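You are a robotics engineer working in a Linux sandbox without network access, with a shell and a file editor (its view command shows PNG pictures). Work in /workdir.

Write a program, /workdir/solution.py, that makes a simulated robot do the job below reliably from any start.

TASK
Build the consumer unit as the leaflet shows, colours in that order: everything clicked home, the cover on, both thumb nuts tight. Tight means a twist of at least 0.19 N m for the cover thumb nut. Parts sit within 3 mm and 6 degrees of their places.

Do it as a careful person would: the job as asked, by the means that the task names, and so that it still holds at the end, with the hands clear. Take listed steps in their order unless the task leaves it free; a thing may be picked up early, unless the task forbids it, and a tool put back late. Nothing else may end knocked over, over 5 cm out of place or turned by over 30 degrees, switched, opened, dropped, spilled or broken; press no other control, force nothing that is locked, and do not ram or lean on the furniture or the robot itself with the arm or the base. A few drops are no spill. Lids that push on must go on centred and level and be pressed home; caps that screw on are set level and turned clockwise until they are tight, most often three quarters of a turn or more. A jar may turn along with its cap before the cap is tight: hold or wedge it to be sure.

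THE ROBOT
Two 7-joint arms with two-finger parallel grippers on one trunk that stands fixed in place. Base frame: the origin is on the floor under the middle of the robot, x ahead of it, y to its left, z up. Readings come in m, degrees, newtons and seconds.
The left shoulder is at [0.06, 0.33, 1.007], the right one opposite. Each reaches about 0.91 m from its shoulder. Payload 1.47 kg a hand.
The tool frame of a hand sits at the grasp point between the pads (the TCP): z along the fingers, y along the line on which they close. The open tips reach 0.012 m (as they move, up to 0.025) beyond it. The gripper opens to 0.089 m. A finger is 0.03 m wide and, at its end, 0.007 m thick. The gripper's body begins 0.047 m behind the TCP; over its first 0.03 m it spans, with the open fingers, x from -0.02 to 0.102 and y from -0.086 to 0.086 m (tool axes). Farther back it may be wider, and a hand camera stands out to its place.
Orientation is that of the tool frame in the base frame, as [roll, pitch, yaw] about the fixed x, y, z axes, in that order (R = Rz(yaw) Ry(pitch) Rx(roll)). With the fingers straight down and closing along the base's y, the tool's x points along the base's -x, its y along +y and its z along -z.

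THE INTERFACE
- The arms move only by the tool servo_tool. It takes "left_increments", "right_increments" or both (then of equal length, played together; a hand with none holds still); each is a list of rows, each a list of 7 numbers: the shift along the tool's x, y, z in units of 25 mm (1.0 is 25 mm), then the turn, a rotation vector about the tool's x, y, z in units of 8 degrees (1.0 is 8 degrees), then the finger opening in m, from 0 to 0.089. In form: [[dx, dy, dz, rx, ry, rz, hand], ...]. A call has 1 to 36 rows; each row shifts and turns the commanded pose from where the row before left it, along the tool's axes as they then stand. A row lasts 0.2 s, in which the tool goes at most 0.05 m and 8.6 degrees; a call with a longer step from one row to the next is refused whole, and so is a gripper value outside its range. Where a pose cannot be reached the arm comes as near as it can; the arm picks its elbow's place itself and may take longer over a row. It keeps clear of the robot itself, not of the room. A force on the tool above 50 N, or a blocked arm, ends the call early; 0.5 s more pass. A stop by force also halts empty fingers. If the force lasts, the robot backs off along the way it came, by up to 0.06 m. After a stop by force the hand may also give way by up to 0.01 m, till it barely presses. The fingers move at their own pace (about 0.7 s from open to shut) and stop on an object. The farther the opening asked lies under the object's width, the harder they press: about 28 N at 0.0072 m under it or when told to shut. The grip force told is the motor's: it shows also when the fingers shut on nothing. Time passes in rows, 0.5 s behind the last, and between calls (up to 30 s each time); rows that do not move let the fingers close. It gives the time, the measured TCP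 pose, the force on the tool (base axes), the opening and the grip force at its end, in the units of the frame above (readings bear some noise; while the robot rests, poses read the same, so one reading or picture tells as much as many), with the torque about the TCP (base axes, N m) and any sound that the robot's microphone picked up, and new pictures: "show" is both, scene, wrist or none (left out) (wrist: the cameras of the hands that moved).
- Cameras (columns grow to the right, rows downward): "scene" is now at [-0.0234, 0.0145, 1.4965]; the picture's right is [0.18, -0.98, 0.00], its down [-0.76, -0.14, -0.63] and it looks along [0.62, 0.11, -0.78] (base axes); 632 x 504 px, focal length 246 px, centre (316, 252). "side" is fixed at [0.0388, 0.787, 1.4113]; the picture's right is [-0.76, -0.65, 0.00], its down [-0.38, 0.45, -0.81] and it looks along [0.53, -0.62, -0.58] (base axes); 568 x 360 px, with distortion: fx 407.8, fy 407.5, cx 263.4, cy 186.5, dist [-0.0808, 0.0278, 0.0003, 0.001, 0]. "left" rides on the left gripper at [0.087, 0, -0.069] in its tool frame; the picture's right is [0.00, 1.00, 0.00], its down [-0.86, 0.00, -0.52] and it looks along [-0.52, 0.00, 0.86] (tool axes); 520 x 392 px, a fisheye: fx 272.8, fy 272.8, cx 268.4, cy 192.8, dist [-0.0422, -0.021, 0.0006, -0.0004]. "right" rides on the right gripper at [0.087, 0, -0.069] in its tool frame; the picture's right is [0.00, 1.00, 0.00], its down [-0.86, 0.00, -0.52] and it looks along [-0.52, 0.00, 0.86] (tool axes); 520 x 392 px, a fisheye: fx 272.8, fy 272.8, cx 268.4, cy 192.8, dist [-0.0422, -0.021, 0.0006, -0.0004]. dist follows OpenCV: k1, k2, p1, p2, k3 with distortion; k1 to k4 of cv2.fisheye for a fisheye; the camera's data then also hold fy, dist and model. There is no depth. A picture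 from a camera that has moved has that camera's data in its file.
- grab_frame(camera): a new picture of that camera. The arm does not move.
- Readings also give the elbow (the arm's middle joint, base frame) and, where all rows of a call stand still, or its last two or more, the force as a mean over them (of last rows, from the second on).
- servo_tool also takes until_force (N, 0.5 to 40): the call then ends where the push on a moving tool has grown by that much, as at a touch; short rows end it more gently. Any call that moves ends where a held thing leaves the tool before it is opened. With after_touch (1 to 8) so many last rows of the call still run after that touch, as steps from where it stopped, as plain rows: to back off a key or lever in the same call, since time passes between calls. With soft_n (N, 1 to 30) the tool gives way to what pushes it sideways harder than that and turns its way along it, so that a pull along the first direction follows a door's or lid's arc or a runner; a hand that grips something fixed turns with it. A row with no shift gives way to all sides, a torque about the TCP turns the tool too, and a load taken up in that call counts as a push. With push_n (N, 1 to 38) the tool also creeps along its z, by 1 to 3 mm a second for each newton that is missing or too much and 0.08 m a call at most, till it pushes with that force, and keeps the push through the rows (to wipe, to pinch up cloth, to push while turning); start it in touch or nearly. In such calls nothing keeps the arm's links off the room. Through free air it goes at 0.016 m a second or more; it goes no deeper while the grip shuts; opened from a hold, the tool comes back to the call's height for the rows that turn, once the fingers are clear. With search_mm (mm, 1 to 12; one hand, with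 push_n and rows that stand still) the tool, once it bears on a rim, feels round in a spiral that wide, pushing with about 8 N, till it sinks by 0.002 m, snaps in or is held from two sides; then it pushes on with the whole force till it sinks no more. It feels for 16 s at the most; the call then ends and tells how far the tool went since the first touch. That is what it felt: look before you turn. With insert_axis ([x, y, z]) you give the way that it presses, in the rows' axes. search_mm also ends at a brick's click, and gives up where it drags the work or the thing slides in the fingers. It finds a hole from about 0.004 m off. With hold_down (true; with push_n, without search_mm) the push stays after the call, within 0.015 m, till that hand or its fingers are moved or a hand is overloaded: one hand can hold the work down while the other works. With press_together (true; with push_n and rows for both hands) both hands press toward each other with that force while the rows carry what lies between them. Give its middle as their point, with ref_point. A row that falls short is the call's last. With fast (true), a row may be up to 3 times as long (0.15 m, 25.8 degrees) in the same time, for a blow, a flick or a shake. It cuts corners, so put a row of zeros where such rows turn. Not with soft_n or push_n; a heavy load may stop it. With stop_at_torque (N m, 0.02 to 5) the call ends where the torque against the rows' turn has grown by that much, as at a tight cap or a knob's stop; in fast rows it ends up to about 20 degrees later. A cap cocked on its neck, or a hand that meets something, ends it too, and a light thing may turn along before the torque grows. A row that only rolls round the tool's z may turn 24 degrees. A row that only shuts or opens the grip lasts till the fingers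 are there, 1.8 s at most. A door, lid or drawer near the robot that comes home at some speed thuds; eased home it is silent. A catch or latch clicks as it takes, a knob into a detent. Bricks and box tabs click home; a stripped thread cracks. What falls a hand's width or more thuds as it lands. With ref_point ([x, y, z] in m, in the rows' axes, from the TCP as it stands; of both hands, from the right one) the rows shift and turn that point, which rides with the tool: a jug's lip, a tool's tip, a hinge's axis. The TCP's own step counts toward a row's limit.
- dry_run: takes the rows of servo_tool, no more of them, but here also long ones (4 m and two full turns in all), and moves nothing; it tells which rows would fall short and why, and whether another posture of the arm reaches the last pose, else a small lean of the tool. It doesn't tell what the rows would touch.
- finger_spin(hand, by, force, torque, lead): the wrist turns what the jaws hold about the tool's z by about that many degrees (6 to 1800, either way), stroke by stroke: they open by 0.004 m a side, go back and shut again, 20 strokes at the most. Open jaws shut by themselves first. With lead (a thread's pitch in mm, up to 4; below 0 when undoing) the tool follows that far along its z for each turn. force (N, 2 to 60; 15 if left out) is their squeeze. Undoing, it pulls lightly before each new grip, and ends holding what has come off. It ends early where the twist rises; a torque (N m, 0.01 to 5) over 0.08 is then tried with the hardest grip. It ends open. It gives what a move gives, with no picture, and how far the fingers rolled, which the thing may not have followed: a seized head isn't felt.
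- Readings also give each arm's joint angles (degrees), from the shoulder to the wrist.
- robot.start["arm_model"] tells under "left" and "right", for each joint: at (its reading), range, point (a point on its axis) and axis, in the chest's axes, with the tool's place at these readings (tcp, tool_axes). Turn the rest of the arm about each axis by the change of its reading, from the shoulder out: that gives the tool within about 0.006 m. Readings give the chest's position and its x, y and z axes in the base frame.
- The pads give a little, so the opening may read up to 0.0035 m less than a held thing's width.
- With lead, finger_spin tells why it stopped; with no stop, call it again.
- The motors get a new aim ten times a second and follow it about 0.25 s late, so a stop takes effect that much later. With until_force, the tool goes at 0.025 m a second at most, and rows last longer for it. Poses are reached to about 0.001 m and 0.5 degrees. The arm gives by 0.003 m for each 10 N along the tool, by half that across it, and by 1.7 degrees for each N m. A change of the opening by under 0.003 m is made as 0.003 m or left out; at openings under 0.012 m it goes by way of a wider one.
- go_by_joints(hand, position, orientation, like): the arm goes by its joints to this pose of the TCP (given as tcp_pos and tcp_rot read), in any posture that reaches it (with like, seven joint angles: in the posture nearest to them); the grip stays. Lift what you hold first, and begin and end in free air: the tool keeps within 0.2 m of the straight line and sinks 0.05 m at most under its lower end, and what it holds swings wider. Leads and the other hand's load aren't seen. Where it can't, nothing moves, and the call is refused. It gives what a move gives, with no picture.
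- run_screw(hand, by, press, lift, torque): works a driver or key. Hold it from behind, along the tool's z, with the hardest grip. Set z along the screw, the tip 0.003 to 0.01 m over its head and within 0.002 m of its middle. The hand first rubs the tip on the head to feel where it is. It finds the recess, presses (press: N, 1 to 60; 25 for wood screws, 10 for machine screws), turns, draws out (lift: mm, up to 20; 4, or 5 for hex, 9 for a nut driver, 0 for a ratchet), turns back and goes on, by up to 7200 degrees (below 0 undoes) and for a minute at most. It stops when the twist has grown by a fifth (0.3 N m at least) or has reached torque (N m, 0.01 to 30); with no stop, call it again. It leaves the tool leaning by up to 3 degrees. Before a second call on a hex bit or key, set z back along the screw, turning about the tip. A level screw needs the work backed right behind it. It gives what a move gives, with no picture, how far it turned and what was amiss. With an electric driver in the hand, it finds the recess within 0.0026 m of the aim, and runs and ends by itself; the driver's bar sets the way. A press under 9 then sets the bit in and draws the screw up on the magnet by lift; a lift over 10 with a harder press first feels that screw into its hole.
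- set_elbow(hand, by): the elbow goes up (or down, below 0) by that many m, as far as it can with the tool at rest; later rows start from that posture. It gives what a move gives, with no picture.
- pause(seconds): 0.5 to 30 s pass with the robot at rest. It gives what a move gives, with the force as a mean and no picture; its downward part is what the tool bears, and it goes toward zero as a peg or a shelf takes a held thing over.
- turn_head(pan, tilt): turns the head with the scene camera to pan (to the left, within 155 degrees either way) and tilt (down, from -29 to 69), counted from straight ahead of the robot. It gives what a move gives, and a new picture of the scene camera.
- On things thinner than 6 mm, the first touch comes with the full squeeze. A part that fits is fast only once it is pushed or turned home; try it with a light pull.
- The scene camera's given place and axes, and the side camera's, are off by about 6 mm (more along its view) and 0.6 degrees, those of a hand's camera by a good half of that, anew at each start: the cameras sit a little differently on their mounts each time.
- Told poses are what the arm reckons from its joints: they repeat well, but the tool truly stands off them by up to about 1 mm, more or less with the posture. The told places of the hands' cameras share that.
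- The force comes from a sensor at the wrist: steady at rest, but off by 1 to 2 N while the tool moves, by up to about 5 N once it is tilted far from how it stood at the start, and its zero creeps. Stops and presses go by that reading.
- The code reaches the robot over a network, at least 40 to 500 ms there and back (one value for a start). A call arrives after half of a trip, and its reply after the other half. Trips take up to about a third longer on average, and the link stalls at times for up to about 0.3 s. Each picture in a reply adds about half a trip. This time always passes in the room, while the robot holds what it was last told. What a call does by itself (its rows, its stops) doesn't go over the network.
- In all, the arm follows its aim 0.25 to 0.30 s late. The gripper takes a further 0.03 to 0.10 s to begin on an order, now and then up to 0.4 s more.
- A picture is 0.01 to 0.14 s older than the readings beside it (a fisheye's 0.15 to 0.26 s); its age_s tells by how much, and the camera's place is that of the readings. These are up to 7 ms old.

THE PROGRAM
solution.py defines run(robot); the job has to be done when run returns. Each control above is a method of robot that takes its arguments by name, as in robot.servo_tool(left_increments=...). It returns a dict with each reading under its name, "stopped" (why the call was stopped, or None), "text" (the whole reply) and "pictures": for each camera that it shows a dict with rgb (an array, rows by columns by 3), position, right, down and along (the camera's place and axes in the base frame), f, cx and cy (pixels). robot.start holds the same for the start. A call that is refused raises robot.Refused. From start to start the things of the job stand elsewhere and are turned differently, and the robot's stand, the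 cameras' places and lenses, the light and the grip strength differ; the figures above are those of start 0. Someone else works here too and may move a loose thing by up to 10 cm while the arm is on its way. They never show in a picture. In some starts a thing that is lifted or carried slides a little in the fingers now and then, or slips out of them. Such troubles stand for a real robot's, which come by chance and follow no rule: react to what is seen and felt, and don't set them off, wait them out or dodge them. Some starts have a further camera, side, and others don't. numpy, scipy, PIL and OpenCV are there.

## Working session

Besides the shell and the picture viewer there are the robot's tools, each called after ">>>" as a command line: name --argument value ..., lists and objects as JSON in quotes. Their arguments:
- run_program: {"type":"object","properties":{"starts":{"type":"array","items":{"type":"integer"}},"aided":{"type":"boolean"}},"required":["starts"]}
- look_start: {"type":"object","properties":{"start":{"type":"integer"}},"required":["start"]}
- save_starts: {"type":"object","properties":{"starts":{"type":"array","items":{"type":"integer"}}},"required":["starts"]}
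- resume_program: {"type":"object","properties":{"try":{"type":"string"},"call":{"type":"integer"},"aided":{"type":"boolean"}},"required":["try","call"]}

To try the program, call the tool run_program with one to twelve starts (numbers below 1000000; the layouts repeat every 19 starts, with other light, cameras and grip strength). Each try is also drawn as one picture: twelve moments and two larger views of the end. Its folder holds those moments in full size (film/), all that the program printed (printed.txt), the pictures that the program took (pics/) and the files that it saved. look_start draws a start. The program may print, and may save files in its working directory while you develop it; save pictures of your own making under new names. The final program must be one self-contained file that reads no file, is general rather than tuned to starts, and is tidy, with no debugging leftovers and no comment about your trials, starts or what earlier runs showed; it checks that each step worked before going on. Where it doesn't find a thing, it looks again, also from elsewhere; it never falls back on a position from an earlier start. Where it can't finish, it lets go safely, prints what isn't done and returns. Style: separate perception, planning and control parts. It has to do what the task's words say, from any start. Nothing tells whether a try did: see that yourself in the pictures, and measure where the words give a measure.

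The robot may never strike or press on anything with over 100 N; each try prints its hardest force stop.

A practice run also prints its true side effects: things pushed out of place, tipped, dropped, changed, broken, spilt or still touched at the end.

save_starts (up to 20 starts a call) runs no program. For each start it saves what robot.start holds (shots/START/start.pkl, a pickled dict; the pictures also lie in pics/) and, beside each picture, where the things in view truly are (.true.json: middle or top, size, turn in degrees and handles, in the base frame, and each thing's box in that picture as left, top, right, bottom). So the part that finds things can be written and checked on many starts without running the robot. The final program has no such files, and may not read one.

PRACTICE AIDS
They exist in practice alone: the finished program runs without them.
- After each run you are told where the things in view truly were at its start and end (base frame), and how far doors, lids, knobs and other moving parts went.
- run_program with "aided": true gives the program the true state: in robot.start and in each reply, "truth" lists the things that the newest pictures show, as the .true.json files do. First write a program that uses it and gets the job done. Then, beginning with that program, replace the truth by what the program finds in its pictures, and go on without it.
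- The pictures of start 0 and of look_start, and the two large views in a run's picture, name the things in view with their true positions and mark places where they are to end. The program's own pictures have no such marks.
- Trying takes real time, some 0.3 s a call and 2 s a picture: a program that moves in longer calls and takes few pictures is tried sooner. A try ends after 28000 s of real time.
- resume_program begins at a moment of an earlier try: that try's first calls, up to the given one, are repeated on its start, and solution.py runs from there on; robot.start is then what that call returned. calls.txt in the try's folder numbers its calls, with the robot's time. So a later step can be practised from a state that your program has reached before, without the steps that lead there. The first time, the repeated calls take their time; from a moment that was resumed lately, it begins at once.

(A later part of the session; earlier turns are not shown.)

View /workdir/v/a.png

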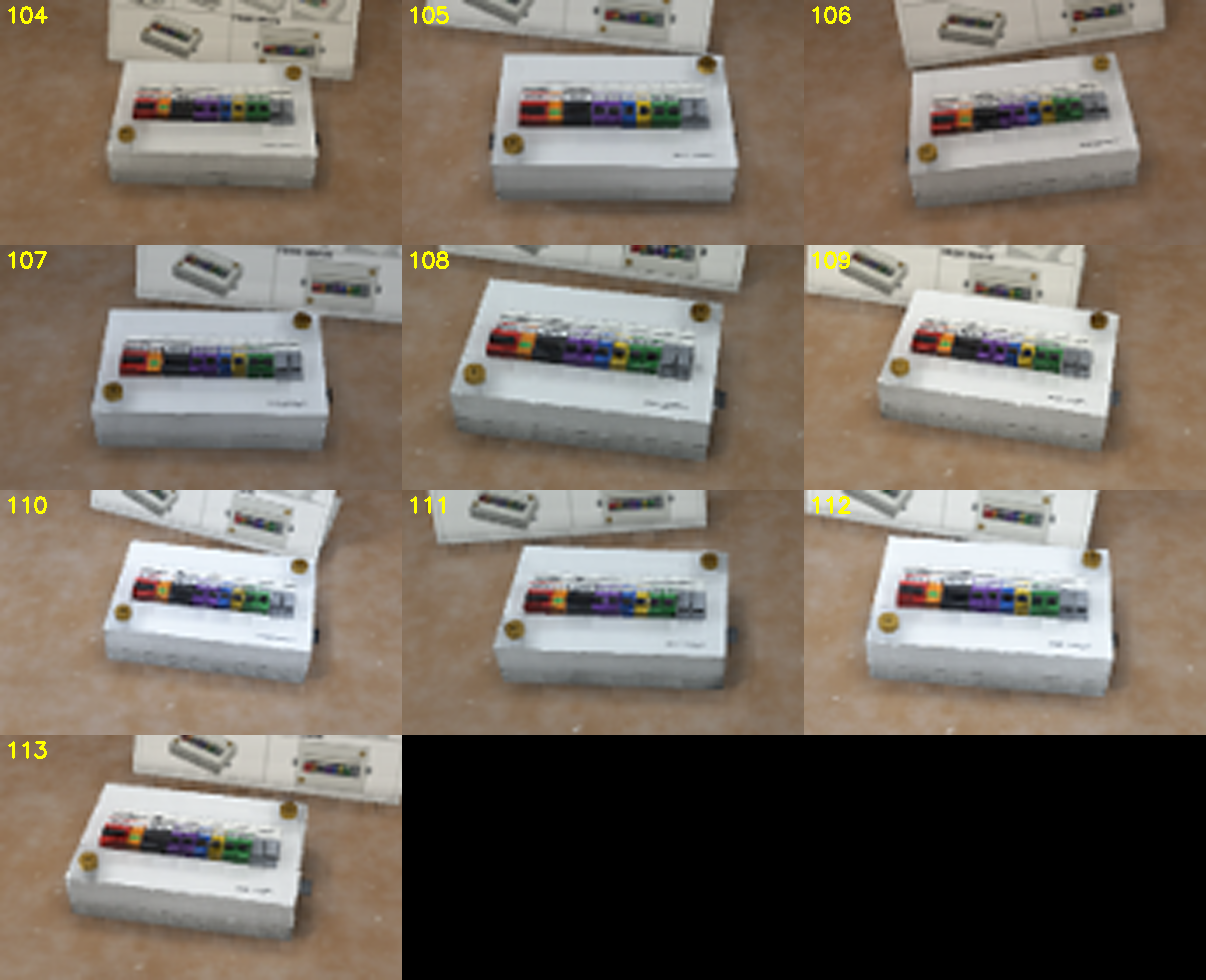

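```bash
cd /workdir && python - <<'EOF'
import cv2, glob, numpy as np, os
def pics(d): return sorted((int(os.path.basename(f).split('_')[0]), f) for f in glob.glob(d+'/pics/*.png') if not os.path.basename(f).startswith('000'))
tiles=[]
for d in sorted(glob.glob('runs/037_*')):
    P=pics(d); groups=[[P[0]]]
    for a in P[1:]:
        groups[-1].append(a) if a[0]-groups[-1][-1][0]<=5 else groups.append([a])
    for g in groups:
        if len(g)>=7 and g[0][0]>60:
            n,f=g[6]; im=cv2.imread(f)[70:300,140:400]; im=cv2.resize(im,(240,212),interpolation=cv2.INTER_AREA); cv2.putText(im,f'{d[-3:]}:{n}',(3,16),0,0.55,(0,255,255),2); tiles.append(im)
while len(tiles)%6: tiles.append(tiles[0]*0)
cv2.imwrite('v/a.png',np.vstack([np.hstack(tiles[i:i+6]) for i in range(0,len(tiles),6)]))
P=[p for p in pics('runs/037_start107') if p[0]>575]; print([p[0] for p in P])
EOF
```

```text
[612, 614, 616, 618, 620, 623, 625, 628, 635, 645, 647, 649, 651, 655, 668, 670, 672, 674, 676, 678, 680, 685, 692, 802, 804, 806, 808, 810, 812, 815, 818, 832, 839, 950, 952, 954, 956, 958, 960, 962, 966, 973, 1077, 1079, 1081, 1083, 1085, 1087, 1090, 1093, 1100, 1117, 1119, 1121, 1123, 1127, 1141, 1143, 1145, 1147, 1149, 1151, 1153, 1157, 1164, 1173, 1175, 1177, 1179, 1183, 1189, 1310, 1317, 1427, 1433, 1444, 1450]
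```

View /workdir/v/a.png

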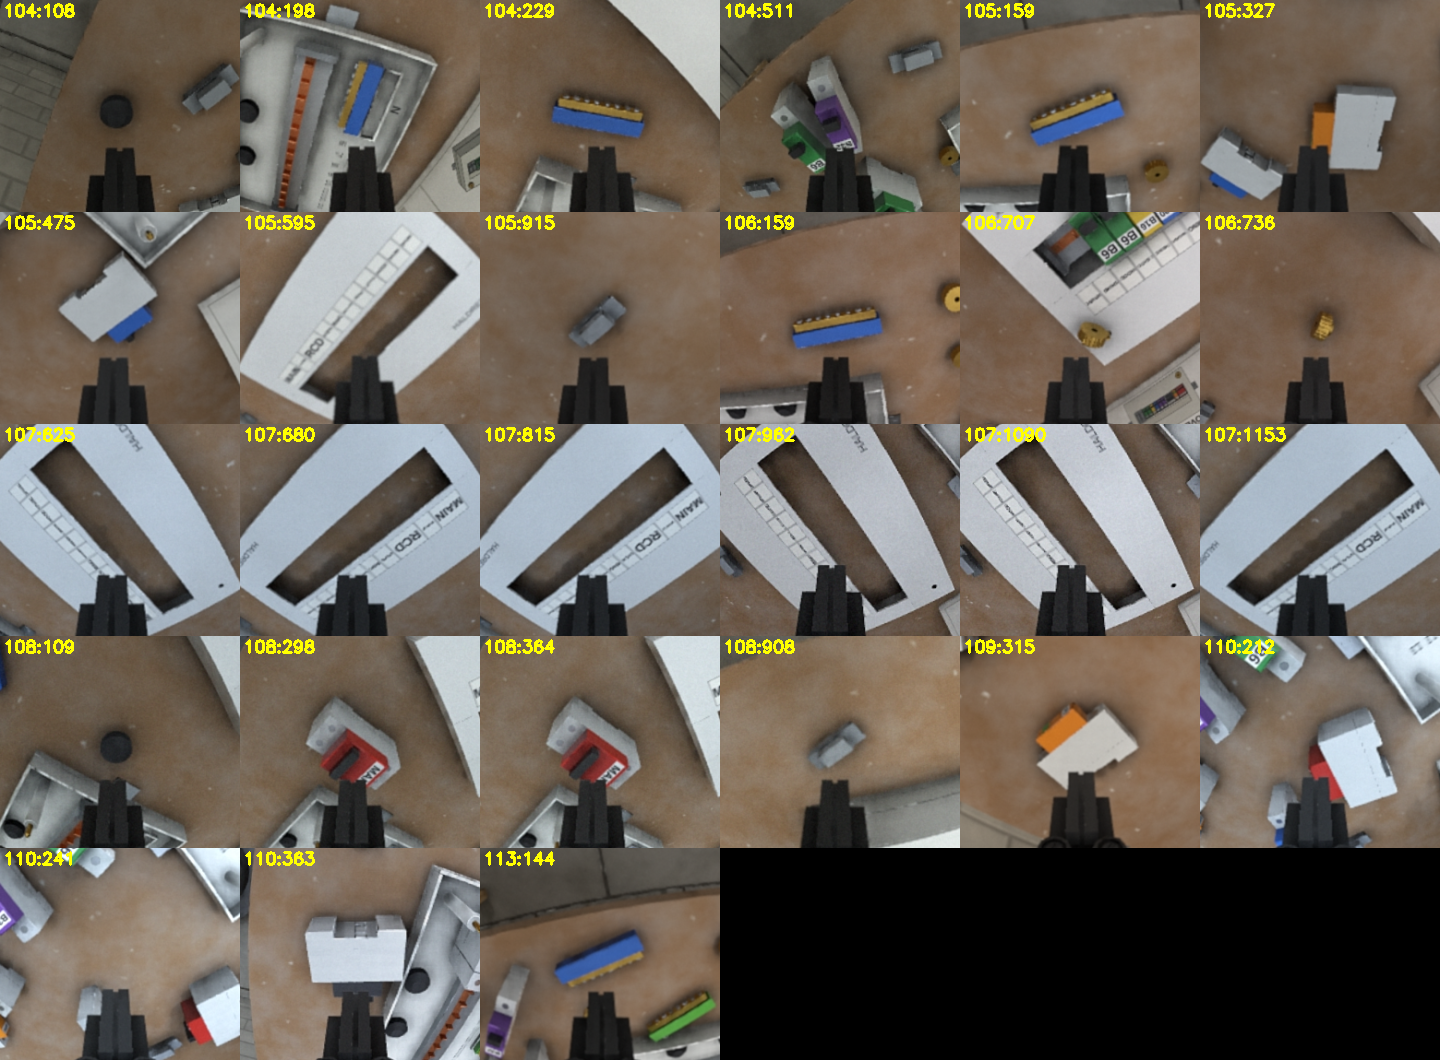

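View /workdir/runs/037_start107/film.png

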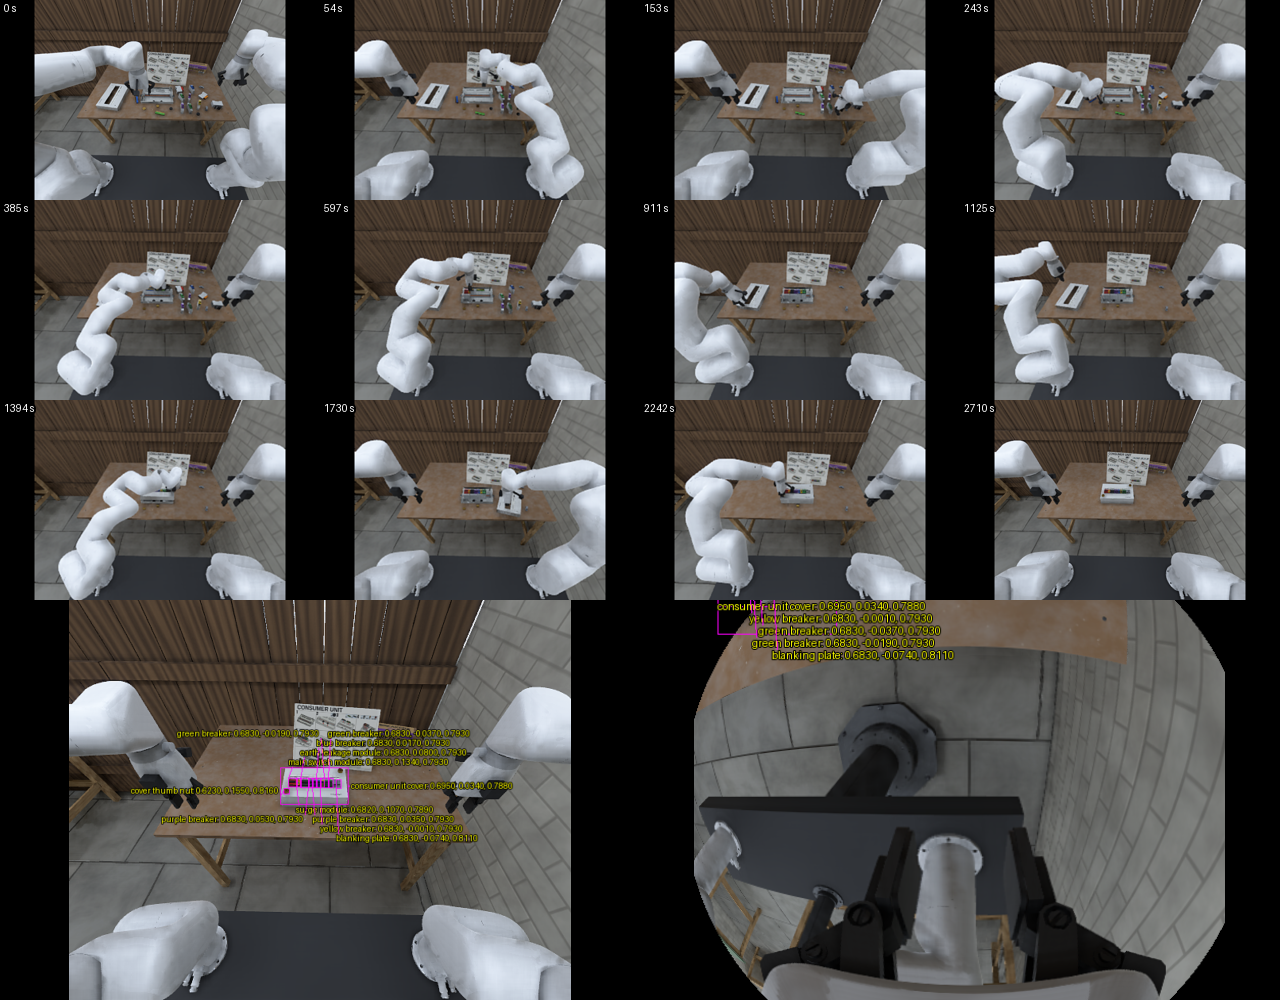

